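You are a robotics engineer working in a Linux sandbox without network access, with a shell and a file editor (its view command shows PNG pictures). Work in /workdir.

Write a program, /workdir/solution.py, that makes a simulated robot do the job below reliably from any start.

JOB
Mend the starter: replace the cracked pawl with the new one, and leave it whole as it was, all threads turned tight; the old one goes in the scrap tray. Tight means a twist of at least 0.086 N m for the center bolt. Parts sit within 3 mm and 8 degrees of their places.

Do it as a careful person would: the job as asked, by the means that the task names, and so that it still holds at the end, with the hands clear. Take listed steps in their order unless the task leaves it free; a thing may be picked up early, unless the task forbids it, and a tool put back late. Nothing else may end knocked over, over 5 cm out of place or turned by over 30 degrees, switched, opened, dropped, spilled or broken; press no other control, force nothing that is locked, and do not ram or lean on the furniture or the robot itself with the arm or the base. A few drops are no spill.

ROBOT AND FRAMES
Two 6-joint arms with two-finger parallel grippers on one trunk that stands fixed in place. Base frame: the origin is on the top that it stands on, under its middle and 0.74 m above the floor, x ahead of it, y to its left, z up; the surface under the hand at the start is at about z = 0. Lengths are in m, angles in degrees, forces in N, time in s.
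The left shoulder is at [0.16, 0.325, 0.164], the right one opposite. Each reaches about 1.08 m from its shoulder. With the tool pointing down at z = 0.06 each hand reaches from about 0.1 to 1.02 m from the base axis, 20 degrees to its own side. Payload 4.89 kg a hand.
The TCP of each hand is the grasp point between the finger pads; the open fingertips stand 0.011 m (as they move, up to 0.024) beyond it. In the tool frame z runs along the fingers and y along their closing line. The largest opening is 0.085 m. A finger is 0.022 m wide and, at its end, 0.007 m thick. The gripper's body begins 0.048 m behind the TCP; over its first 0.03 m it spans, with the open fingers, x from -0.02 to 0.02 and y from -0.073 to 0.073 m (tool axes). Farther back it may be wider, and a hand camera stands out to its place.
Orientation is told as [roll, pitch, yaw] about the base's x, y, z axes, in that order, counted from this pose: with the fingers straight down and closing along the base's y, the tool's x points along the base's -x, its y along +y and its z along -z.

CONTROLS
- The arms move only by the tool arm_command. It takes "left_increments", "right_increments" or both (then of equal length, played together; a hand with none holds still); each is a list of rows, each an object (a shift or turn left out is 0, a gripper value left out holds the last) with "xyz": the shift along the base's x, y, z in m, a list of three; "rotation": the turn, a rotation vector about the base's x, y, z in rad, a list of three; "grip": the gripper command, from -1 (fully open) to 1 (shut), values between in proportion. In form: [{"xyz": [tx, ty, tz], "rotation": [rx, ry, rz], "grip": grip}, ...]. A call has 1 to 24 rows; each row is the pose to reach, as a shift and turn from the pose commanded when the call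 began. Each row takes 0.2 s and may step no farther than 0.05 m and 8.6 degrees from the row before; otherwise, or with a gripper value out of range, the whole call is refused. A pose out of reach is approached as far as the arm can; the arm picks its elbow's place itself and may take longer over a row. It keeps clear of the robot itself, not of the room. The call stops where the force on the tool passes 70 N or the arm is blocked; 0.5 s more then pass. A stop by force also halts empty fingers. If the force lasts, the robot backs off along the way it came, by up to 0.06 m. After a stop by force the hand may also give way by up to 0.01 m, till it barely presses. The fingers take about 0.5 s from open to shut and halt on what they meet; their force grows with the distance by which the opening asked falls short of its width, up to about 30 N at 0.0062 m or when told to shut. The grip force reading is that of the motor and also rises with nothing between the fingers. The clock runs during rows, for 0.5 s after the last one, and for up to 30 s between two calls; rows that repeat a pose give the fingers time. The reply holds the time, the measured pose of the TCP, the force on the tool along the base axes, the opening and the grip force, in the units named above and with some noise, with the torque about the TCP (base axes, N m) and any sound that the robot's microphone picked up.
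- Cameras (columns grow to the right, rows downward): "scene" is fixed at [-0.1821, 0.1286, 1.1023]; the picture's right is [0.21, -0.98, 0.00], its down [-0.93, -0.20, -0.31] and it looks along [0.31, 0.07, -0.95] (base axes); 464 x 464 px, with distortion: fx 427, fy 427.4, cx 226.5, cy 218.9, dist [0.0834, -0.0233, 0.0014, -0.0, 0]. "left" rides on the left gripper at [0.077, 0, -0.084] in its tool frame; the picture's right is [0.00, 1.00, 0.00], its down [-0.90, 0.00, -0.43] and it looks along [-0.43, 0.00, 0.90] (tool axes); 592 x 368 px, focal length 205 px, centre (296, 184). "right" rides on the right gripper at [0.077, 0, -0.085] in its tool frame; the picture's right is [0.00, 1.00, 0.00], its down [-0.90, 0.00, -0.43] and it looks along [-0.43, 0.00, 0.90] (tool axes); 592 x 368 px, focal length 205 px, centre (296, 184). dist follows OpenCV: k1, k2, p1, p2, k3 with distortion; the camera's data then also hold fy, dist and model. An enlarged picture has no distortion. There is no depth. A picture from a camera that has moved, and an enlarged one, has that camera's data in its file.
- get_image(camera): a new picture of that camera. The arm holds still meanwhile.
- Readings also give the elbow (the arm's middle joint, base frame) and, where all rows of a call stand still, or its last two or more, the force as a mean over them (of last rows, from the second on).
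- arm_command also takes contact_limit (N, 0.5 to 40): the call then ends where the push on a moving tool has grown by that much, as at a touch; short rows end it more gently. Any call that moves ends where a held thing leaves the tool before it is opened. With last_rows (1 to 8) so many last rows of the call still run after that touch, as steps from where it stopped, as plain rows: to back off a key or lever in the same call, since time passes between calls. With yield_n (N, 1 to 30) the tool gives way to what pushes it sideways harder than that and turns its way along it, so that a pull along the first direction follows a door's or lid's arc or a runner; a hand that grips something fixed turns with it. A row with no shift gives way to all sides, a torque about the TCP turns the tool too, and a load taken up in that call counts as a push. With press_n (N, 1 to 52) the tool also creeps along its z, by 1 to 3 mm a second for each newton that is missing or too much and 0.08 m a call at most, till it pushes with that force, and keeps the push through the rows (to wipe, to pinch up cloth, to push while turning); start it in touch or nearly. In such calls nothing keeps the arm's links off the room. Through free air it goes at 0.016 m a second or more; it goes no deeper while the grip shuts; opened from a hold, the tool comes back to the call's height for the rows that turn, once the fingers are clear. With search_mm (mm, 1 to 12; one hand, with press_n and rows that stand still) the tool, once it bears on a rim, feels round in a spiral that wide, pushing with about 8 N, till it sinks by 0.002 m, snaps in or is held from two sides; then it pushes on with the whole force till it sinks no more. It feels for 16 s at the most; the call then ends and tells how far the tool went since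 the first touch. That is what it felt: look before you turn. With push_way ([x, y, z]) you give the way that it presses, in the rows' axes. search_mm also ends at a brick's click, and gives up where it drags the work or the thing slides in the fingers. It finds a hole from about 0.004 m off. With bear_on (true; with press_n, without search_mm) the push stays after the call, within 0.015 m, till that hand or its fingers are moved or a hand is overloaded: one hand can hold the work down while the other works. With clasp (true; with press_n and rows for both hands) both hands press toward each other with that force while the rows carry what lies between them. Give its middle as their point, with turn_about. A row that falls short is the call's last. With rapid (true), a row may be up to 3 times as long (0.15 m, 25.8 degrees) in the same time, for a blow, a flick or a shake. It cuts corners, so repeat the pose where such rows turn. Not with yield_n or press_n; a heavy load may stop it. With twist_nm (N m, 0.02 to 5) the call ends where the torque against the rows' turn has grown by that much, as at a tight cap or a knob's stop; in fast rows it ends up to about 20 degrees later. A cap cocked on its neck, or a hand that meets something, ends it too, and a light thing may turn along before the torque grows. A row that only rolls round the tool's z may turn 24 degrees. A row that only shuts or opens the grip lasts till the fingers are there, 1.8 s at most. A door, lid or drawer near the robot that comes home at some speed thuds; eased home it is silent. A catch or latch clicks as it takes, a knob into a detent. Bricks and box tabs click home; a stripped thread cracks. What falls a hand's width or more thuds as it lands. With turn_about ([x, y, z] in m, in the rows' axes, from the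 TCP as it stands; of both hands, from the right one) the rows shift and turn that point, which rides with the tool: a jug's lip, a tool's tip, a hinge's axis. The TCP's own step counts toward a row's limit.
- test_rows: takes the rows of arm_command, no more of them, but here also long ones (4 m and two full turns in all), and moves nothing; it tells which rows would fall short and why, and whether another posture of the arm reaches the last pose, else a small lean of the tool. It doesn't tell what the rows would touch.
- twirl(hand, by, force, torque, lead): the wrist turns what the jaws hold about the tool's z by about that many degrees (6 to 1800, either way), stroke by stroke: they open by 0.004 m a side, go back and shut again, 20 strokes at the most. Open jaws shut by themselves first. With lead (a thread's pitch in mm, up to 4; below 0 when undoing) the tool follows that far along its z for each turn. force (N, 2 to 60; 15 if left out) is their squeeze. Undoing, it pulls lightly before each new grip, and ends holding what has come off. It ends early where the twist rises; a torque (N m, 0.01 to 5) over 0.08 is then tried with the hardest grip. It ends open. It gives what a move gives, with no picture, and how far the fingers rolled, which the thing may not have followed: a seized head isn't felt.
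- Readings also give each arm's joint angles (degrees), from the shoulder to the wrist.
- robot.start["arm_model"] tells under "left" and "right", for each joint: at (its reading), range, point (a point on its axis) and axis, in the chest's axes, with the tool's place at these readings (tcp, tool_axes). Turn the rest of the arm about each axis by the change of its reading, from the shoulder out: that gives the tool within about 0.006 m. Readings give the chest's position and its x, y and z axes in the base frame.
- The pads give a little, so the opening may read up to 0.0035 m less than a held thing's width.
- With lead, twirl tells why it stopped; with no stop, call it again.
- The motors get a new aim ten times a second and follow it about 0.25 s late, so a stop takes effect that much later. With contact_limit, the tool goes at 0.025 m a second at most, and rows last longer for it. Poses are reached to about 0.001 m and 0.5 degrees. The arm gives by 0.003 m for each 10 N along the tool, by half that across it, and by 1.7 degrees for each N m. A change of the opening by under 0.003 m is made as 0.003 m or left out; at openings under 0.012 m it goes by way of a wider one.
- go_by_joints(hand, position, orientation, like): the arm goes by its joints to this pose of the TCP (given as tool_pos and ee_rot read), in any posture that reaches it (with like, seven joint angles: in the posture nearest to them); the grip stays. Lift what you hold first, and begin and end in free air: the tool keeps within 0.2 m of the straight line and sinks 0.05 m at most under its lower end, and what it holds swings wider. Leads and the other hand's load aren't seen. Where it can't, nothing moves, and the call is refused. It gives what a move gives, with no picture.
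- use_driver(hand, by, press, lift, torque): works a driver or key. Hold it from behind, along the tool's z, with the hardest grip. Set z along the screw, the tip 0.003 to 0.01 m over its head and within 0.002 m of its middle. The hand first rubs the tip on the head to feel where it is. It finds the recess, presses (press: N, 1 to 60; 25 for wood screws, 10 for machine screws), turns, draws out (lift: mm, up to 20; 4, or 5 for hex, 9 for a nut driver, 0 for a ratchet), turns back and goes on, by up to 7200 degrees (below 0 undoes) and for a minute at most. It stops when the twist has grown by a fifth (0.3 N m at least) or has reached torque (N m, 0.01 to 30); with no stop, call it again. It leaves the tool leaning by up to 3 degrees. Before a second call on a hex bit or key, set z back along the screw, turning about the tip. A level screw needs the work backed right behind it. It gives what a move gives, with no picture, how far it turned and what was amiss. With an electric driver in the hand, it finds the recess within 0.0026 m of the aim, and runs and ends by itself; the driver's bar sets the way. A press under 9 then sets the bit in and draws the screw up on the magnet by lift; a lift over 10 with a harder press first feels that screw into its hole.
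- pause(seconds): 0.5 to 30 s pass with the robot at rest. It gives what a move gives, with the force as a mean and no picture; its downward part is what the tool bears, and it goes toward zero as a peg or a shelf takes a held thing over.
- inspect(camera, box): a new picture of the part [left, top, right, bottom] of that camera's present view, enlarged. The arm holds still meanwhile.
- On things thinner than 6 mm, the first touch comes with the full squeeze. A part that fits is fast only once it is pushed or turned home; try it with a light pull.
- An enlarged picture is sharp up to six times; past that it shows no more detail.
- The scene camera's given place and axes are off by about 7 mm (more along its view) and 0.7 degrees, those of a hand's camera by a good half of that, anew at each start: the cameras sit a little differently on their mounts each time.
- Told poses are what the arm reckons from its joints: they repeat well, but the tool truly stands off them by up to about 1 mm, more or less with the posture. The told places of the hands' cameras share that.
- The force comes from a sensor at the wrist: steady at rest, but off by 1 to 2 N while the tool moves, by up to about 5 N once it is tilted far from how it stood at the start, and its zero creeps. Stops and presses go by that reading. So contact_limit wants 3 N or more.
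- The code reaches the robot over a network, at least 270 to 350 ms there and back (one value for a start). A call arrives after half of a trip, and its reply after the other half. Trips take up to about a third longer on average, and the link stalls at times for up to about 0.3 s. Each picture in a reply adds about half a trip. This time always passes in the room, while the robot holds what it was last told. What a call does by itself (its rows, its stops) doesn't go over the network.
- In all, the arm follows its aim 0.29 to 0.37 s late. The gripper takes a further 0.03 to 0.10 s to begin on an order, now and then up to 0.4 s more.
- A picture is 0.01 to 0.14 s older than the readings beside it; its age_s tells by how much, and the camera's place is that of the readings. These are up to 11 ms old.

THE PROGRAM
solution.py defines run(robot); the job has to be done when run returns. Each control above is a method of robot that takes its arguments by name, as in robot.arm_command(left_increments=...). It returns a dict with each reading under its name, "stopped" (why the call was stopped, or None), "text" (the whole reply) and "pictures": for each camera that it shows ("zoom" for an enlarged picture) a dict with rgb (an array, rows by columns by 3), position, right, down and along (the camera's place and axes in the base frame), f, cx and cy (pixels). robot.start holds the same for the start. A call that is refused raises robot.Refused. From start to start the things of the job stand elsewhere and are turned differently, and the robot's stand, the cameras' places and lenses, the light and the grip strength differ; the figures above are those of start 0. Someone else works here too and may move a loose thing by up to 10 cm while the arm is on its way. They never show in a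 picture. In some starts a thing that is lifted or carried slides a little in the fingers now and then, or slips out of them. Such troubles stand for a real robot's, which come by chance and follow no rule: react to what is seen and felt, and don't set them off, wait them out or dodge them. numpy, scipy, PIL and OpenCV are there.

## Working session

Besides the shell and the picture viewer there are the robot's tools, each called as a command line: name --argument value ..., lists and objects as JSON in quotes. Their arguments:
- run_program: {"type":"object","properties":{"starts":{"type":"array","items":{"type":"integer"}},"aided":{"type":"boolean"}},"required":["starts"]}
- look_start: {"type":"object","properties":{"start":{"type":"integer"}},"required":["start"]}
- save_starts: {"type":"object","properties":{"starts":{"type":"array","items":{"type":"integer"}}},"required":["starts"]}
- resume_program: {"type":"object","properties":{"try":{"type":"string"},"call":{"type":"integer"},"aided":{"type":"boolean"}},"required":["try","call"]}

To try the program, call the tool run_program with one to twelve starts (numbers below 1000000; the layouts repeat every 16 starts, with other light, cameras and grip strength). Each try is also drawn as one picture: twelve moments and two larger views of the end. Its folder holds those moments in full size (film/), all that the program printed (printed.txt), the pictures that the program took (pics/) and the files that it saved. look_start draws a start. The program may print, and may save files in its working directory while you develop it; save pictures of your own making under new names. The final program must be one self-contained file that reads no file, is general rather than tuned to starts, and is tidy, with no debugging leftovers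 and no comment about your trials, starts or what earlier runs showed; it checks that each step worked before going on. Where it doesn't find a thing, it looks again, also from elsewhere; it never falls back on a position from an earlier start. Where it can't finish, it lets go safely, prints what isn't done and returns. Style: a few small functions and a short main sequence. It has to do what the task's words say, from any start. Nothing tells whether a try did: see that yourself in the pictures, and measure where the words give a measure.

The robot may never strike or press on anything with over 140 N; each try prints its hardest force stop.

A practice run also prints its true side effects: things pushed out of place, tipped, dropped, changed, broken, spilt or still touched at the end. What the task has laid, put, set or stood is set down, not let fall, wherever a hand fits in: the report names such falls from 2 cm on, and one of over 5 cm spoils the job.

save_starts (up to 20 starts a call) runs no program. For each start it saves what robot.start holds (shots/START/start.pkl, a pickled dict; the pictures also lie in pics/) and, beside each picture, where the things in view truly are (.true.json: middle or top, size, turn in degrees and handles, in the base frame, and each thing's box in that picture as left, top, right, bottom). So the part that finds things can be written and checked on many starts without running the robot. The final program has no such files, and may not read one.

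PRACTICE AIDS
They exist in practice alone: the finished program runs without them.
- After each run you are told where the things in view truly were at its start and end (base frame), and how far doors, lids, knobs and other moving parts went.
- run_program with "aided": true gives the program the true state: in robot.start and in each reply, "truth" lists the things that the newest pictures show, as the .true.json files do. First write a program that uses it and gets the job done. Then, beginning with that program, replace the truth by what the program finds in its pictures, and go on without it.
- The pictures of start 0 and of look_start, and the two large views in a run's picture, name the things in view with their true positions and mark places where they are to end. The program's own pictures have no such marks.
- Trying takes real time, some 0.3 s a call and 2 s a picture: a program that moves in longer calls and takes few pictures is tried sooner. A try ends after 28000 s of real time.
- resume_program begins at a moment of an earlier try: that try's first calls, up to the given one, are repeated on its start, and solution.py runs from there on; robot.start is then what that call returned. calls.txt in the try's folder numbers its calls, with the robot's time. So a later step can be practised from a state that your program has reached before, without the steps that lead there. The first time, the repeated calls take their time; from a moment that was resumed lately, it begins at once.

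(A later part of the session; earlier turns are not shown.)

```bash
cd /workdir; cat src/c_vision.py src/d_hand.py
```

```text
# ---------------------------------------------------------------- seeing

def ramp(x, zero, one):
    return np.clip((x - zero) / (one - zero), 0, 1)


class View:
    """A picture with its camera. `screens` lists the (shape, pose) that stand in the way."""

    def __init__(self, picture, camera=None, screens=()):
        self.rgb, self.camera, self.screens = np.float32(picture['rgb']), camera, list(screens)
        if camera is None:
            axes = np.transpose([picture[key] for key in ('right', 'down', 'along')])
            self.camera = pose(*picture['position'])
            self.camera[:3, :3] = Rotation.from_matrix(axes).as_matrix()
        self.eye, self.focus = self.camera[:3, 3], picture['f']
        lens = [(picture['f'], 0, picture['cx'] - 0.5),
                (0, picture.get('fy', picture['f']), picture['cy'] - 0.5), (0, 0, 1)]
        self.matrix = np.float32(lens @ inv(self.camera)[:3])

    def project(self, points):
        q = apply(self.matrix, points)
        return q[..., :2] / np.maximum(q[..., 2:], 1e-3)

    def scale(self, point):
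        """Pixels to the metre at the point."""
        return self.focus / norm(point - self.eye)

    def shows(self, points):
        uv = self.project(points)
        return ((uv > 2) & (uv < np.array(self.rgb.shape[1::-1]) - 3)).all(-1)

    def read(self, image, points):
        """The image's values where the points appear; 0 outside the picture."""
        uv = np.float32(self.project(points))
        flat = uv.reshape(-1, 2)
        flat = np.pad(flat, ((0, -len(flat) % 1000), (0, 0))).reshape(-1, 1000, 2)
        values = cv2.remap(image, flat, None, cv2.INTER_LINEAR)
        return values.ravel()[:uv.size // 2].reshape(uv.shape[:-1])

    def edges(self, shape, T, others=()):
        """The shape's edge points that show when it stands at T, and their normals in the picture."""
        points = apply(T, shape.points)
        keep = self.shows(points)
        for screen, place in [(shape, T), *self.screens, *others]:
            keep &= ~screen.hides(place, points, self.eye)
        points, ways = points[keep], shape.ways[keep] @ T[:3, :3].T
        along = self.project(points + ways * MM) - self.project(points)
        return points, along[:, ::-1] * (1, -1) / (norm(along, axis=1, keepdims=True) + 1e-9)

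    def colours(self):
        """Maps from 0 to 1 of the colours that matter, judged against that of the bench."""
        bench = grid((0.1, 0, 0), 0.2, 0.008)
        u, v = self.project(bench[self.shows(bench)]).astype(int).T
        wood = np.median(self.rgb[v, u][self.rgb[v, u, 0] > 1.3 * self.rgb[v, u, 2] + 40], 0)
        r, g, b = np.log((self.rgb + 8) / (wood + 8)).transpose(2, 0, 1)
        red, rough = ramp(r - g, 0.2, 0.5), cv2.morphologyEx(g, cv2.MORPH_GRADIENT, np.ones((3, 3)))
        wood = (ramp(abs(r - g), 0.2, 0.1) * ramp(abs(g - b), 0.35, 0.2) * ramp(abs(r - b), 0.4, 0.25)
                * ramp(g, -0.9, -0.6))
        return {'red': red, 'yellow': ramp(g - b, 0.25, 0.5), 'ink': np.maximum(red, ramp(g, -0.3, -0.6)),
                'grey': ramp(b - r, 0.1, 0.3) * ramp(g, 0.1, -0.1),
                'white': ramp(b - r, 0.2, 0.45) * ramp(g, -0.15, 0.1),
                'wood': wood, 'bare': wood * ramp(rough, 0.35, 0.2)}

    def tints(self):
        """Maps from 0 to 1 of the parts' colours in a close view."""
        r, _, b = self.rgb.transpose(2, 0, 1)
        grey = ramp(np.log((r + 8) / (b + 8)), 0.48, 0.3)
        return {'grey': grey, 'tan': 1 - grey, 'white': grey * ramp(b / np.median(r + 1), 0.55, 0.75)}

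    def suits(self, shape, T, shifts):
        """From 0 to 1, how well the colour suits a part at T, for each shift. Steel counts only once tumbled."""
        if shape.tint is None or shape.tint == 'grey' and tilt_of(T) < LEAN:
            return 1
        return ramp(self.read(self.tints[shape.tint], shifts[:, None] + apply(T, shape.core)).mean(1), 0, 0.55)

    def share(self, colour, places, points):
        """For each place, the share of the points about it that show the colour."""
        return self.read(self.colours[colour], places[:, None] + np.float32(points)).mean(1)


def grid(centre, half, step):
    offsets = np.arange(-half, half + step / 2, step)
    return np.float32([(x, y, 0) for x in offsets for y in offsets] + np.array(centre))


def spot(views, shape):
    """The pose on the bench at which the pictures' colours best match the thing's looks."""
    step, turn = (0.012, 4) if shape is LEAFLET else (0.004, 360)
    places, found = grid((0.1, 0, 0), 0.42, step), []
    for T in turned([pose()], turn):
        total = 0
        for view in views:
            score = np.prod([view.share(colour, places, apply(T, points)) for colour, points in LOOKS[shape]], 0)
            size = 1 + 2 * int(0.016 / step)
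            total += score + cv2.dilate(score.reshape(-1, round(len(score) ** 0.5)), np.ones((size, size))).ravel()
        found.append((total.max(), pose(*places[total.argmax()]) @ T))
    return max(found, key=lambda item: item[0])[1]


def nearest_edges(view, points, normals, reach):
    """For each point, how many pixels along its normal the picture has an edge, and how clear it is."""
    steps = np.arange(-np.ceil(reach) - 1.5, np.ceil(reach) + 2, 0.5)
    uv = np.float32(view.project(points)[:, None] + normals[:, None] * steps[:, None])
    profile = cv2.remap(cv2.GaussianBlur(view.rgb, (0, 0), 0.7), uv, None, cv2.INTER_CUBIC,
                        borderMode=cv2.BORDER_REPLICATE)
    slope = norm(np.diff(np.sqrt(np.maximum(profile, 0) + 5), axis=1), axis=2) * 2
    left, mid, right = slope[:, :-2], slope[:, 1:-1], slope[:, 2:]
    offsets = steps[1:-2] + 0.25 + 0.25 * (left - right) / np.minimum(left - 2 * mid + right, -1e-6)
    clear = np.clip((mid - 0.1) / 0.3, 0, 1) * (mid >= np.maximum(left, right))
    pick = np.arange(len(mid)), (clear * np.sqrt(mid) * np.exp(-(offsets / reach) ** 2)).argmax(1)
    return np.clip(offsets[pick], -99, 99), clear[pick]


def fit(views, shape, T, slack, others=()):
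    """Moves the shape from T until its edges lie on the pictures': (share of edges that do, pose).

    slack: how far off T may be in x, y, z, yaw, pitch and roll.
    """
    frame = upright(T)
    slack, x, start = np.array(slack, float), np.zeros(6), inv(frame) @ T
    scale = views[-1].scale(T[:3, 3])
    for reach in np.geomspace(np.clip(1.5 * slack[0] * scale, 3, 25), 2, 10):
        stiffness, pull, hits = np.eye(6), -x, []
        for view in views:
            points, normals = view.edges(shape, T, others)
            if len(points) < 12:
                continue
            offsets, clear = nearest_edges(view, points, normals, reach)
            local, uv = apply(inv(frame @ pose(*x * slack)), points), view.project(points)
            slopes = np.transpose([((view.project(apply(frame @ pose(*(x + d) * slack), local)) - uv)
                                    * normals).sum(1) * 10 for d in np.eye(6) / 10])
            weighted = slopes.T * clear / (1 + (2 * offsets / reach) ** 2) * 400 / reach ** 2 / len(points)
            stiffness, pull = stiffness + weighted @ slopes, pull + weighted @ offsets
            clear *= view.suits(shape, T, np.zeros((1, 3)))
            hits += list(clear * (abs(offsets) < 1 + 0.15 * MM * scale * len(views)))
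        x += np.linalg.solve(stiffness, pull)
        T = frame @ pose(*x * slack) @ start
    return sum(hits) / (len(hits) + 5 * len(views) - 4), T


def best_fit(views, shape, poses, slack, others=()):
    """The best fit from any of the poses; the first one is preferred."""
    fits = [fit(views, shape, T, slack, others) for T in poses]
    return fits[np.argmax([score - 0.02 * (i > 0) for i, (score, _) in enumerate(fits)])]


def search(view, shape, rests, places, step, others=()):
    """The likeliest poses of the shape: each of the rests at the best of the places, `step` apart."""
    centre = np.median(places, 0)
    smooth = cv2.GaussianBlur(np.sqrt(view.rgb + 5), (0, 0), 1)
    dx, dy = (cv2.Sobel(smooth, -1, *order, scale=1 / 8) for order in ((1, 0), (0, 1)))
    whole, maps = np.hypot(norm(dx, axis=2), norm(dy, axis=2)) + 1e-6, []
    size = 1 + 2 * int(step * view.scale(centre) / 2)
    for c, s in circle(1, 16)[:8]:
        across = norm(c * dx + s * dy, axis=2)
        clear = np.clip((across - 0.08) / 0.25, 0, 1) * (across / whole) ** 8
        maps.append(cv2.blur(cv2.dilate(np.float32(clear), np.ones((size, size))), (size, size)))
    found = []
    for rest in rests:
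        points, normals = view.edges(shape, pose(*centre) @ rest, others)
        some = slice(None, None, 1 + len(points) // 70)
        points, bins = np.float32(points[some] - centre), np.arctan2(*normals[some].T[::-1]) * 8 / np.pi
        score = np.zeros(len(places))
        for k in set(np.int32(bins.round() % 8)):
            score += view.read(maps[k], places[:, None] + points[bins.round() % 8 == k]).sum(1)
        score *= view.suits(shape, rest, places)
        found.append((score.max() / max(len(points), 12), pose(*places[score.argmax()]) @ rest))
    return [T for _, T in sorted(found, key=lambda item: -item[0])]


# ---------------------------------------------------------------- moving

CAMERA = pose(-0.077, 0, 0.0845, 90, 0, 154.5)      # in the hand's frame, as built
LOW_Z = 0.064       # at this height of the TCP a held part passes over the starter's rim and the tray,
POST_Z = 0.088      # at this one over the starter's bare post;
CLEAR_Z = 0.115     # at this one the fingers pass over its bolt,
HIGH_Z = 0.33       # and at this one over the leaflet
# Balls (x, y, z, radius) that wrap the hand, in its frame.
HAND_BALLS = np.array([(0, -0.04, 0, 0.02), (0, 0.04, 0, 0.02), (0, -0.045, 0.06, 0.035),
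                       (0, 0.045, 0.06, 0.035), (-0.077, 0, 0.095, 0.035), (0, 0, 0.15, 0.045),
                       (0, 0, 0.25, 0.05)])
WRIST_BALL = (0, 0, 0.29, 0.11)


class Hand:
    """One arm. For planning, its upright poses are (x, y, z, twist of the wrist)."""

    def __init__(self, robot, name, places):
        self.robot, self.name, self.places = robot, name, places
        self.side = 1 if name == 'left' else -1
        self.home = pose(0.27, 0.86 * self.side, HIGH_Z, 90 * self.side)
        self.lookout = pose(0.22, 0, HIGH_Z, 90 * self.side)
        self.mount, self.held_width, self.shut = CAMERA, None, False
        self.aim = np.zeros((4, 4))     # the pose last commanded, as far as it is known
        self.note(robot.start)

    def note(self, reply):
        self.reply, self.width = reply, reply[self.name + '_gripper_width']
        self.pose = pose(*reply[self.name + '_tool_pos'], *reply[self.name + '_ee_rot'][::-1])
        error = abs(self.aim - self.pose)
        if error[:3, 3].max() > 1.5 * MM or error.max() > 0.02:
            self.aim = self.pose
        if self.held_width and self.width < self.held_width - 4 * MM:
            self.held_width = None
            raise Trouble('a part slipped out of the fingers')
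        return reply['stopped']

    def rows(self, poses):
        axes = Rotation.from_matrix([T[:3, :3] for T in (self.aim, *poses)])
        turns, summed = (axes[1:] * axes[0].inv()).as_rotvec(), (axes[1:] * axes[:-1].inv()).as_rotvec().cumsum(0)
        turns = np.where(norm(summed, axis=1, keepdims=True) < 3.1, turns, summed)
        return {self.name + '_increments': [{'xyz': (T - self.aim)[:3, 3].tolist(), 'rotation': turn.tolist()}
                                            for T, turn in zip(poses, turns)]}

    def follow(self, poses, **options):
        """Goes through the poses; returns why it stopped short, if it did."""
        for i in range(0, len(poses), 22):
            reply = self.robot.arm_command(**self.rows(poses[i:i + 22]), **options)
            self.aim = goal = poses[i:i + 22][-1]
            if self.note(reply) or norm((goal - self.pose)[:3, 3]) > 0.02:
                return reply['stopped'] or 'out of reach'
            self.aim = 0.7 * self.aim + 0.3 * self.pose

    def line(self, goal, step):
        shift = (goal - self.aim)[:3, 3]
        start, end = Rotation.from_matrix([self.aim[:3, :3], goal[:3, :3]])
        turn = (end * start.inv()).as_rotvec()
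        n = int(max(norm(shift) / step, np.degrees(norm(turn)) / 7)) + 1
        poses, shares = np.repeat([goal], n, 0), np.arange(1 - n, 1)[:, None] / n
        poses[:, :3, 3] += shares * shift
        poses[:, :3, :3] = (Rotation.from_rotvec(shares * turn) * end).as_matrix()
        return poses

    def go(self, goal):
        """Moves straight to the goal through free air."""
        if self.follow(self.line(goal, 0.015 if self.held_width else 0.04)):
            raise Trouble('the arm was held up')

    def rise(self, z):
        self.go(above(self.pose, max(z - self.pose[2, 3], 0)))

    def settle(self, goal):
        """Comes down to the goal, again if need be: the joints stick in smaller moves."""
        self.go(goal)
        for _ in range(3):
            if apart(goal, self.pose) > 0.3 * MM:
                self.go(above(goal, 0.004))
                self.go(goal)

    def feel(self, goal, limit=4):
        """Moves gently to the goal or to the first touch; returns the way left."""
        self.follow(self.line(goal, 2 * MM), contact_limit=limit)
        return norm((goal - self.pose)[:3, 3])

    def jaws(self, width):
        self.held_width, self.shut = None, width == 0
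        rows = [{'grip': float(np.clip(1 - 2 * width / 0.085, -1, 1))}]
        self.note(self.robot.arm_command(**{self.name + '_increments': rows}))
        return self.width

    def heading(self, ways):
        """The direction of the arm's plane when the TCP is at these places."""
        x, y = ways[..., 0] - 0.06, ways[..., 1] - 0.42 * self.side
        return np.degrees(np.arctan2(y, x) + self.side * np.arcsin(np.minimum(0.133 / np.hypot(x, y), 1)))

    def config(self, T):
        return np.r_[T[:3, 3], wrap(yaw_of(T) - self.heading(T[:3, 3]))]

    def crowding(self, configs):
        """A cost for being near the leaflet, the robot's pole, the arm's own base or a wall shelf."""
        heading = self.heading(configs)
        arm = np.array([(-0.1, 0.127 * self.side, 0.242, 0.065), (-0.25, 0.127 * self.side, 0.33, 0.05)])
        from_base = norm(configs[..., :2] - (0.06, 0.42 * self.side), axis=-1)
        cost = (np.maximum(0.235 - from_base, 0) / 0.01) ** 2
        for balls, yaw in ((HAND_BALLS, heading + configs[..., 3]), (arm, heading)):
            c, s = np.cos(np.radians(yaw))[..., None], np.sin(np.radians(yaw))[..., None]
            bx, by, bz, radius = balls.T
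            points = configs[..., None, :3] + np.stack([c * bx - s * by, s * bx + c * by, bz + 0 * c], -1)
            x, y, z = np.moveaxis(points, -1, 0)
            pole = np.hypot(x - np.clip(x, -0.09, np.where(z < 0.15, 0.05, 0)), y) - 0.035
            wall = np.where(z + radius > 0.5, 0.35, 0.42) - abs(x)
            near = (np.maximum(radius + 0.04 - pole, 0) ** 2 + np.maximum(radius - wall, 0) ** 2) / 0.02 ** 2
            if LEAFLET in self.places:
                gap = LEAFLET.distance(self.places[LEAFLET], points) - radius
                near += (np.maximum(0.035 - gap, 0) / 0.004) ** 2
            cost += near.sum(-1)
        return cost

    def floor(self, places):
        """The least height of the TCP for crossing these places; parts are carried no higher than need be."""
        if not self.held_width:
            return CLEAR_Z
        return np.interp(norm(places[..., :2] - self.places[STARTER][:2, 3], axis=-1), [0.045, 0.1], [POST_Z, LOW_Z])

    def routes(self, goal):
        """Ways to the goal, best first: up, across by at most one waypoint, and down."""
        start, end, ways = self.config(self.pose), self.config(goal), []
        for z in (LOW_Z, 0.2, HIGH_Z) if LEAFLET in self.places else (HIGH_Z,):
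            a, b = (np.r_[c[:2], max(c[2], z, self.floor(c)), c[3]] for c in (start, end))
            middle = (a + b) / 2
            level = z if self.held_width else middle[2]
            vias = [(x, y * self.side) for x in (0.12, 0.16, 0.2, 0.25, 0.3) for y in (-0.12, 0, 0.12, 0.35)]
            ways += [[start, a, np.r_[via, level, twist], b, end] for via in [middle[:2]] + vias
                     for twist in (a[3], middle[3], b[3], -120, 0, 120)]
        ways = np.array(ways)
        shares = np.linspace(0, 1, 9)[1:, None]
        dense = (ways[:, :-1, None] * (1 - shares) + ways[:, 1:, None] * shares).reshape(len(ways), -1, 4)
        length = norm(np.diff(dense, axis=1, prepend=ways[:, :1]) * (1, 1, 1, 0.001), axis=2)
        cost = (length * (1 + 5 * dense[..., 2] * bool(self.held_width) + self.crowding(dense))).sum(1)
        return ways[np.argsort(cost)]

    def poses(self, way, step, turn):
        """Poses along the way, at most `step` and `turn` apart."""
        fine = np.vstack([np.linspace(a, b, 60) for a, b in zip(way, way[1:])])
        fine[:, 3] += self.heading(fine)
        if self.held_width:
            fine[60:180, 2] = np.maximum(way[2][2], self.floor(fine[60:180]))
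        moves = np.diff(fine, axis=0, prepend=fine[:1])
        clock = np.cumsum(np.maximum(norm(moves[:, :3], axis=1) / step, abs(moves[:, 3]) / turn))
        legs = np.r_[0, clock[59::60]]
        ticks = np.concatenate([np.linspace(a, b, int(b - a + 1.99))[1:] for a, b in zip(legs, legs[1:])])
        return [pose(*(np.interp(t, clock, column) for column in fine.T)) for t in np.r_[ticks, legs[-1]]]

    def route(self, goal, sweep=0):
        """A way that the robot can follow to the goal, where it can then turn by `sweep`; or None."""
        then = [goal @ pose(yaw=sweep * share) for share in (0.25, 0.5, 0.75, 1)]
        for way in self.routes(goal)[:16:4]:
            rows = self.rows(self.poses(way, 0.16, 45)[-20:] + then)
            if 'every row is in reach' in self.robot.test_rows(**rows)['text']:
                return way

    def ranked(self, goals, start, sweep=0):
        """The goals within the wrist's range: first those with room around them and near the start."""
        configs = np.reshape([self.config(T) for T in goals], (-1, 4))
        swept = configs[:, None] + np.linspace(0, sweep, 5)[:, None] * (0, 0, 0, 1)
        twist = abs(swept[..., 3]).max(1)
        cost = self.crowding(swept).mean(1) + norm((configs - self.config(start)) * (20, 20, 0, 0.01), axis=1)
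        return [goals[i] for i in np.argsort(cost + np.maximum(twist - 130, 0) / 15)
                if twist[i] < (162 if tilt_of(goals[i]) < LEAN else 90)]

    def travel(self, goal):
        """Goes round what is in the way to the goal, and lightly down the last stretch."""
        way = self.route(goal)
        if way is None:
            raise Trouble('there is no way for the arm')
        if tilt_of(self.pose) > 0.8:
            self.rise(0.06)
            self.go(upright(self.pose))
        if self.follow(self.poses(way[:-1], 0.025 if self.held_width else 0.045, 7.5)):
            raise Trouble('the arm was held up')
        last = (self.floor(goal[:3, 3]) if tilt_of(goal) < 5 else CLEAR_Z) - goal[2, 3]
        self.go(above(goal, max(last, 0)))
        if last > MM and self.follow(self.line(goal, 5 * MM), contact_limit=6):
            raise Trouble('something is in the way')

    def park(self):
        """Draws back from the wall, rises and swings out to the side."""
        if apart(self.pose, self.home) > 0.01:
            if LEAFLET not in self.places:
                self.go(pose(min(self.pose[0, 3], 0.3), *self.pose[1:3, 3], yaw_of(self.pose)))
            self.travel(self.home)

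    def look(self, point, half):
        """A picture from the hand's camera that shows at least `half` around the point."""
        self.note(self.robot.pause(seconds=0.5))
        x, y, z = apply(inv(self.pose @ self.mount), point)
        h = np.clip(204.7 * half / z, 31, 184)
        w = h * 592 / 368
        u, v = np.clip(296 + 204.7 * x / z, w, 592 - w), np.clip(184 + 204.7 * y / z, h, 368 - h)
        reply = self.robot.inspect(camera=self.name, box=[float(k) for k in (u - w, v - h, u + w, v + h)])
        return View(reply['pictures']['zoom'], self.pose @ self.mount, [(fingers_shape(self.width), self.pose)])

    def calibrate(self):
        """Measures how the camera sits on its mount from a picture of the fingers."""
        for width in (0.07, 0.06, 0.08):
            fingers = fingers_shape(self.jaws(width))
            view = self.look(self.pose[:3, 3], 0.038)
            view.screens, rests = [], [pose(z=z * MM, yaw=yaw_of(self.pose)) for z in range(-12, 13)]
            found = search(view, fingers, rests, grid(self.pose[:3, 3], 0.011, 0.7 * MM), 0.7 * MM)
            score, T = best_fit([view], fingers, found[:3], (MM, MM, MM, 0.4, 0.4, 0.4))
            if score > 0.85:
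                self.mount = inv(T) @ view.camera
                return
        raise Trouble('the camera does not show the fingers')
```

```bash
cd /workdir; cat src/dbg.py; cat e13.py; cat pv.py; cat lg.sh; ls runs | tail -40
```

```text
# ================= development only
import json as _json, time as _time, pickle as _pickle, traceback as _tb, sys as _sys
def six(T):
    e=Rotation.from_matrix(T[:3,:3]).as_euler('xyz',degrees=True); return np.round(np.r_[T[:3,3]*1000,e[::-1]],1).tolist()
_LOG=open('log.txt','w')
def log(*a):
    print('[%d %.0f]'%(SPY.n,SPY.last['clock']),*a,file=_LOG,flush=True)
CAP=1800
class Spy:
    def __init__(s,robot):
        s.robot=robot; s.start=robot.start; s.Refused=robot.Refused; s.n=0; s.log={}; s.last=dict(robot.start); s.truth={}; s.take(robot.start)
    def take(s,r):
        for t in r.get('truth',[]) or []: s.truth[t['name']]=t
    def __getattr__(s,name):
        f=getattr(s.robot,name)
        def g(**k):
            if s.last['clock']>CAP: raise RuntimeError('CAP')
            r=f(**k); s.take(r)
            s.n+=1
            if name!='test_rows': s.last.update({a:b for a,b in r.items() if a.startswith(('left_','right_','clock'))})
            if name!='test_rows' and r.get('stopped'): log('   stop:',str(r['stopped'])[:130])
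            for l in r.get('text','').split('\n'):
                if 'sound' in l[:12] or 'heard' in l: log('   SOUND',l[:100]); print('SOUND',s.last['clock'],l[:80])
            return r
        return g
_NAMES={STARTER:'recoil starter',TRAY:'scrap tray',PLATE:'friction plate',OLD_PAWL:'cracked pawl',NEW_PAWL:'new pawl',GOOD_PAWL:'starter pawl',BOLT:'center bolt',WASHER:'spacer washer'}
def tru(*names):
    return ' '.join('%s %s y%g t%g;'%(n.split()[-1],np.round(np.array(t['centre'])*1000).astype(int).tolist(),t['yaw'],t['tilt']) for n in names for t in [SPY.truth.get(n)] if t and 'centre' in t)
def _wrap(owner,name,show):
    f=owner[name] if isinstance(owner,dict) else getattr(owner,name)
    def g(*a,**k):
        t=_time.process_time(); r=f(*a,**k); m=show(r,*a,**k)
        if m is not None: log(name,m,'(%.0fs)'%(_time.process_time()-t) if _time.process_time()-t>3 else '')
        return r
    g.__name__=name
    if isinstance(owner,dict): owner[name]=g
    else: setattr(owner,name,g)
_NV=[0]
def _fitlog(r,views,shape,poses,slack,others=()):
    view=views[-1]
    _NV[0]+=1
    _pickle.dump(dict(rgb=cv2.imencode('.png',view.rgb.astype('uint8'))[1],camera=view.camera,matrix=view.matrix,focus=view.focus,shape=shape.name,T=r[1],T0=poses[0],score=r[0],
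        screens=[(abs(s.corners[8,1]) if 0 else getattr(s,'w',None),T) for s,T in view.screens],others=[(s.name,T) for s,T in others],truth=dict(SPY.truth)),open('v%03d.pkl'%_NV[0],'wb'))
    return 'v%d %s %.2f %s | %s'%(_NV[0],shape.name,r[0],six(r[1]),tru(_NAMES.get(shape,'')))
_fs=fingers_shape
def fingers_shape(w):
    s=_fs(w); s.w=w; return s
_wrap(globals(),'best_fit',_fitlog)
_wrap(Hand,'feel',lambda r,h,*a,**k:'left %.1f at %s F %s'%(r*1000,six(h.pose),h.reply[h.name+'_force']))
_wrap(Hand,'jaws',lambda r,h,w:'%.1f gf %s'%(r*1000,h.reply[h.name+'_grip_force']) if w in (0,0.023) and r>0.002 else None)
_wrap(Hand,'travel',lambda r,h,T:'%s %s tw %.0f crowd %.1f'%(h.name,six(h.pose)[:4],h.config(h.pose)[3],h.crowding(h.config(h.pose))))
_wrap(Hand,'route',lambda r,h,T,*a:'NONE %s %s'%(h.name,six(T)[:4]) if r is None else None)
_wrap(globals(),'touch_bolt',lambda r,*a:'%.1f | %s'%(r*1000,tru('center bolt','spacer washer','friction plate','recoil starter')))
_wrap(globals(),'press_turn',lambda r,*a:'%.0f'%(r,))
_wrap(globals(),'plan',lambda r,b,part,spots,*a,**k:'%s %s %s %s'%(part.name,a,k,r and (six(r[0]),six(r[1]))))
_at=attempt
def attempt(bench,step,tries=6):
    import io
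    with contextlib.redirect_stdout(io.StringIO()) as f: r=_at(bench,step,tries)
    t=f.getvalue()
    if t: print(step.__name__+':','|'.join(l.split(': ')[-1][:34] for l in t.strip().split('\n')))
    return r
_Ti=Trouble.__init__
def _ti(s,*a):
    _Ti(s,*a); log('TROUBLE',*a,tru('center bolt','spacer washer','friction plate','new pawl','cracked pawl'))
Trouble.__init__=_ti
def _step(f):
    def g(bench):
        log('=====',f.__name__)
        _pickle.dump(dict(places={s.name:T for s,T in bench.places.items()},hand=bench.hand.name,mounts={h.name:(None if h.mount is CAMERA else h.mount) for h in(bench.hand,bench.idle)},
            seat=getattr(bench,'seats',{}).get(NEW_PAWL),flush=getattr(bench,'flush',0),n=SPY.n,surveys=[[(v.rgb.astype('uint8'),v.camera,v.matrix,v.focus) for v in vs] for vs in bench.surveys[:1]+bench.surveys[1:][-1:]]),open('state_%s.pkl'%f.__name__,'wb'))
        return f(bench)
    g.__name__=f.__name__; g.__doc__=f.__doc__
    return g
STEPS[:]=map(_step,STEPS)
def restore(robot,path):
    d=_pickle.load(open(path,'rb')); robot.start=robot.pause(seconds=0.5); b=Bench(robot); S={s.name:s for s in globals().values() if isinstance(s,Shape)}
    b.places.update({S[n]:T for n,T in d['places'].items()}); b.seats=d['seat'] is not None and {NEW_PAWL:d['seat'],GOOD_PAWL:pose(yaw=180)@d['seat']}; b.flush=d.get('flush',0)
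    if b.hand.name!=d['hand']: b.hand,b.idle=b.idle,b.hand
    for h in (b.hand,b.idle):
        if d['mounts'][h.name] is not None: h.mount=d['mounts'][h.name]
    for vs in d['surveys']:
        b.surveys.append([])
        for rgb,cam,m,f in vs:
            v=View.__new__(View); v.rgb=np.float32(rgb); v.camera=cam; v.eye=cam[:3,3]; v.matrix=m; v.focus=f; v.screens=[]; b.surveys[-1].append(v)
    return b
_run=run
def run(robot):
    global SPY
    SPY=Spy(robot)
    try: globals().get('exp',_run)(SPY)
    except Exception: log(_tb.format_exc()); print('CRASH',_tb.format_exc()[-200:])
    print('end',SPY.last['clock'],'cpu %.0f'%_time.process_time())
def exp(robot):
    c=SPY.truth['recoil starter']['centre']
    if min(np.hypot(c[0]-x,c[1]-y) for x,y in ((0.144,-0.146),(0.043,-0.195)))<0.002: return _run(robot)
    b=Bench(robot)
    for s in STEPS[:4]: attempt(b,s)
    b.locate(PLATE); way=plan(b,PLATE,b.free_spots(PLATE)); pick(b,PLATE,way[0]); h=b.hand
    seat=inv(upright(b.places[STARTER]))@PLATE.foot(above(h.pose,-HOVER)@b.held[1]); seat[:3,3]=0,0,0.038
    out=[]
    for k in range(40):
        if SPY.last['clock']>1000: break
        d=[0,0.5,1.0,1.5][k%4]; g0=aim(b,STARTER,seat); goal=g0@pose(*circle(d*MM,1,start=137.5*k)[0])
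        h.settle(above(goal,0.018)); left=h.feel(above(goal,-0.002)); o='%g:%.0f'%(d,left*1000)
        for _ in range(3):
            if left>0.004:
                t=SPY.last['clock']; h.follow([h.aim]*5,press_n=8,search_mm=2); left=(h.pose-goal)[2,3]+0.002
                log('SEARCH',six(inv(g0)@h.pose),h.reply[h.name+'_force'],h.reply['text'][:300].replace('\n','|')); o+='>%.0f(%.0fs)'%(left*1000,SPY.last['clock']-t)
        h.look(h.pose[:3,3],0.05); log('RESULT',o,tru('center bolt','spacer washer','friction plate','recoil starter'))
        bo,wa=SPY.truth['center bolt'],SPY.truth['spacer washer']
        if left<0.004 and (bo['centre'][2]>0.0605 or wa['centre'][2]>0.0555): o+='!b%.0f,w%.0f'%(bo['centre'][2]*1000,wa['centre'][2]*1000)
        out.append(o)
        if bo['tilt']>20: break
        h.feel(pose(*h.pose[:2,3],goal[2,3]+HOVER,yaw_of(goal)),limit=12)
    open('ins.txt','w').write(' '.join(out))
import sys,glob,os,cv2,numpy as np
# pv.py run t0 t1 cols : pictures that the program took between two times
run,t0,t1,cols=sys.argv[1],float(sys.argv[2]),float(sys.argv[3]),int(sys.argv[4])
ts=[float(l.split()[1]) for l in open(f'runs/{run}/calls.txt') if 'inspect' in l]
fs=sorted(glob.glob(f'runs/{run}/pics/*_zoom.png'),key=lambda f:int(os.path.basename(f).split('_')[0]))
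ims=[]
for t,f in zip(ts,fs):
    if t0<=t<=t1:
        im=cv2.resize(cv2.imread(f),(500,311)); cv2.putText(im,'%.0f'%t,(5,20),0,0.7,(0,255,0),2); ims.append(im)
while len(ims)%cols: ims.append(0*ims[0])
cv2.imwrite('m.png',np.vstack([np.hstack(ims[i:i+cols]) for i in range(0,len(ims),cols)])); print(len(ts),len(fs))
# usage: lg.sh run from_time to_time
awk -v a=$2 -v b=${3:-99999} '{t=$2+0} t>=a && t<=b' /workdir/runs/$1/log.txt | grep -v -e 'force on the tool changed' | sed 's/best_fit //; s/friction //; s/, / /g; s/ *$//' | cut -c1-${4:-170}
031_start56
031_start57
031_start59
031_start61
031_start62
032_start55
033_start0
033_start13
033_start19
033_start23
033_start4
033_start41
033_start44
033_start45
033_start53
033_start55
033_start56
033_start7
034_start2
034_start33
034_start40
034_start42
034_start44
034_start45
034_start47
034_start55
034_start7
034_start8
035_start64
035_start65
035_start66
035_start67
035_start68
035_start69
035_start70
035_start72
035_start74
035_start76
035_start78
035_start79
```

```bash
cd /workdir; cat runs/035_start64/printed.txt | head -30; grep -n "" runs/035_start64/calls.txt | awk '{t=$2+0} t>=540 && t<=640' | cut -c1-150 | head -120; ls runs/035_start64 | head; ls runs/035_start64/pics | head -80 | tr '\n' ' '
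```

```text
While trying to put the friction plate, washer and bolt back: the stack came apart.
While trying to put the friction plate, washer and bolt back: no hand can take the center bolt.
While trying to put the friction plate, washer and bolt back: no hand can take the center bolt.
While trying to put the friction plate, washer and bolt back: no hand can take the center bolt.
While trying to put the friction plate, washer and bolt back: no hand can take the center bolt.
While trying to put the friction plate, washer and bolt back: no hand can take the center bolt.
Not done: put the friction plate, washer and bolt back; tighten the center bolt.
270:270 544.9 s arm_command
271:271 546.1 s arm_command
272:272 547.4 s pause
273:273 547.7 s inspect
274:274 548.6 s test_rows
275:275 548.9 s test_rows
276:276 549.2 s test_rows
277:277 549.6 s test_rows
278:278 550.9 s arm_command
279:279 551.2 s test_rows
280:280 552.8 s arm_command
281:281 553.9 s arm_command
282:282 557.5 s arm_command
283:283 558.8 s pause
284:284 559.1 s inspect
285:285 562.9 s arm_command
286:286 566.2 s arm_command
287:287 568.2 s arm_command
288:288 569.5 s arm_command
289:289 571.5 s arm_command
290:290 573.5 s arm_command
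291:291 574.8 s arm_command
292:292 576.7 s arm_command
293:293 578.1 s arm_command
294:294 579.4 s arm_command
295:295 580.8 s arm_command
296:296 584.3 s arm_command
297:297 587.4 s arm_command
298:298 588.7 s arm_command
299:299 590.1 s arm_command
300:300 592.0 s arm_command
301:301 593.5 s arm_command
302:302 594.9 s arm_command
303:303 596.8 s arm_command
304:304 598.2 s arm_command
305:305 599.5 s arm_command
306:306 600.9 s arm_command
307:307 602.0 s arm_command
308:308 604.6 s arm_command
309:309 605.9 s arm_command
310:310 609.3 s arm_command
311:311 609.6 s test_rows
312:312 612.5 s arm_command
313:313 613.6 s arm_command
314:314 614.9 s pause
315:315 615.2 s inspect
316:316 616.9 s pause
317:317 617.3 s inspect
318:318 618.6 s arm_command
319:319 621.8 s arm_command
320:320 623.2 s arm_command
321:321 624.3 s arm_command
322:322 625.6 s pause
323:323 625.9 s inspect
324:324 627.5 s pause
325:325 627.8 s inspect
326:326 630.1 s pause
327:327 631.2 s arm_command
328:328 632.4 s arm_command
329:329 633.5 s arm_command
330:330 633.9 s test_rows
331:331 639.5 s arm_command
calls.txt
film
film.png
pics
printed.txt
solution.py
000_left.json 000_left.png 000_right.json 000_right.png 000_scene.json 000_scene.png 012_zoom.json 012_zoom.png 019_zoom.json 019_zoom.png 026_zoom.json 026_zoom.png 035_zoom.json 035_zoom.png 041_zoom.json 041_zoom.png 050_zoom.json 050_zoom.png 058_zoom.json 058_zoom.png 075_zoom.json 075_zoom.png 096_zoom.json 096_zoom.png 1001_zoom.json 1001_zoom.png 1008_zoom.json 1008_zoom.png 1048_zoom.json 1048_zoom.png 1056_zoom.json 1056_zoom.png 1063_zoom.json 1063_zoom.png 1072_zoom.json 1072_zoom.png 1078_zoom.json 1078_zoom.png 1084_zoom.json 1084_zoom.png 1089_zoom.json 1089_zoom.png 1096_zoom.json 1096_zoom.png 1098_zoom.json 1098_zoom.png 1100_zoom.json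 1100_zoom.png 1136_zoom.json 1136_zoom.png 1138_zoom.json 1138_zoom.png 1145_zoom.json 1145_zoom.png 1152_zoom.json 1152_zoom.png 1154_zoom.json 1154_zoom.png 1164_zoom.json 1164_zoom.png 116_zoom.json 116_zoom.png 1170_zoom.json 1170_zoom.png 1176_zoom.json 1176_zoom.png 1181_zoom.json 1181_zoom.png 134_zoom.json 134_zoom.png 136_zoom.json 136_zoom.png 144_zoom.json 144_zoom.png 146_zoom.json 146_zoom.png 157_zoom.json 157_zoom.png 172_zoom.json 172_zoom.png 
```

```bash
cd /workdir; for r in runs/034_start*; do echo $r; cat $r/ins.txt 2>/dev/null; echo; done
```

```text
runs/034_start2
0:2 0.5:1 1:2 1.5:1 0:1 0.5:7>-1(18s) 1:15>-1(5s) 1.5:15>-0(5s) 0:15>0(6s) 0.5:15>-0(4s) 1:14>0(18s) 1.5:14>0(18s) 0:15>0(4s) 0.5:1!b61,w54
runs/034_start33
0:2 0.5:16>-0(18s) 1:15>-0(5s) 1.5:15>0(18s) 0:16>-0(4s) 0.5:1 1:16>0(4s) 1.5:16>0(5s) 0:1 0.5:15>1(18s) 1:15>1(18s) 1.5:16>1(18s) 0:15>1(18s) 0.5:2 1:16>2(18s)!b68,w68 1.5:17>1(5s) 0:2 0.5:16>2(18s) 1:1 1.5:16>2(18s) 0:1 0.5:8>2(18s) 1:16>1(18s) 1.5:17>2(5s) 0:2 0.5:2
runs/034_start40
0:16>-0(19s) 0.5:15>0(4s) 1:15>0(19s) 1.5:15>1(18s) 0:1 0.5:2 1:2 1.5:17>2(5s) 0:2 0.5:8>1(18s) 1:2 1.5:2 0:2 0.5:2 1:17>2(3s) 1.5:17>1(5s) 0:2 0.5:2 1:8>2(18s) 1.5:16>2(19s) 0:7>2(18s) 0.5:2 1:17>2(4s) 1.5:17>2(19s) 0:8>2(18s) 0.5:17>2(19s)
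runs/034_start42
0:15>-0(19s) 0.5:15>-0(6s) 1:15>-0(4s) 1.5:0 0:15>-0(19s) 0.5:0 1:15>0(19s) 1.5:16>-0(6s) 0:2 0.5:1 1:16>0(19s) 1.5:15>0(19s) 0:1 0.5:1 1:15>1(19s) 1.5:16>1(5s) 0:1 0.5:15>1(4s) 1:16>1(19s) 1.5:16>1(4s) 0:16>1(19s) 0.5:7>1(18s) 1:16>1(4s) 1.5:16>1(19s) 0:16>1(19s)
runs/034_start44

runs/034_start45
0:16>-0(18s) 0.5:16>0(4s) 1:15>0(4s) 1.5:15>0(18s) 0:1 0.5:16>1(4s) 1:15>1(19s) 1.5:16>1(5s) 0:15>1(18s) 0.5:15>1(18s) 1:16>1(4s) 1.5:1 0:2 0.5:16>1(18s) 1:17>1(4s) 1.5:17>2(4s) 0:2 0.5:16>1(18s) 1:16>2(18s) 1.5:15>1(18s) 0:2 0.5:8>2(18s) 1:16>2(18s) 1.5:17>2(5s) 0:2
runs/034_start47
0:2 0.5:2 1:1 1.5:17>1(4s) 0:1 0.5:1 1:16>-1(19s) 1.5:15>-1(5s) 0:15>-0(5s) 0.5:15>-1(6s) 1:14>-0(19s) 1.5:15>0(4s) 0:15>0(19s) 0.5:0 1:16>0(5s) 1.5:16>1(5s) 0:1 0.5:1 1:1 1.5:16>1(4s) 0:1 0.5:1 1:16>1(4s) 1.5:16>1(4s) 0:7>1(18s) 0.5:16>1(19s) 1:1 1.5:16>1(5s) 0:16>1(19s) 0.5:8>1(18s)!b61,w54
runs/034_start55

runs/034_start7

runs/034_start8
0:2 0.5:17>-0(19s) 1:15>-0(5s) 1.5:14>-0(19s) 0:15>-0(4s) 0.5:0 1:15>0(19s) 1.5:16>0(6s) 0:1 0.5:1 1:14>1(5s) 1.5:17>1(19s) 0:15>1(19s) 0.5:1 1:16>1(19s) 1.5:17>14(3s)>1(19s) 0:1 0.5:16>1(19s) 1:16>1(2s) 1.5:16>1(19s) 0:7>2(18s) 0.5:1 1:16>2(19s) 1.5:17>2(5s) 0:2
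```

```bash
cd /workdir; cat > big.py <<'E'
import sys,glob,os,cv2,numpy as np
# big.py run t0 t1 cols width
run,t0,t1,cols,W=sys.argv[1],float(sys.argv[2]),float(sys.argv[3]),int(sys.argv[4]),int(sys.argv[5])
ts=[float(l.split()[1]) for l in open(f'runs/{run}/calls.txt') if 'inspect' in l]
fs=sorted(glob.glob(f'runs/{run}/pics/*_zoom.png'),key=lambda f:int(os.path.basename(f).split('_')[0]))
ims=[]
for t,f in zip(ts,fs):
    if t0<=t<=t1:
        im=cv2.imread(f); print(t,f,im.shape); im=cv2.resize(im,(W,W*368//592),interpolation=cv2.INTER_CUBIC); cv2.putText(im,'%.0f'%t,(5,20),0,0.7,(0,255,0),2); ims.append(im)
while len(ims)%cols: ims.append(0*ims[0])
cv2.imwrite('m.png',np.vstack([np.hstack(ims[i:i+cols]) for i in range(0,len(ims),cols)]))
E
python big.py 035_start64 558 628 2 800
```

```text
559.1 runs/035_start64/pics/317_zoom.png (368, 592, 3)
615.2 runs/035_start64/pics/350_zoom.png (368, 592, 3)
617.3 runs/035_start64/pics/352_zoom.png (368, 592, 3)
625.9 runs/035_start64/pics/359_zoom.png (368, 592, 3)
627.8 runs/035_start64/pics/361_zoom.png (368, 592, 3)
```

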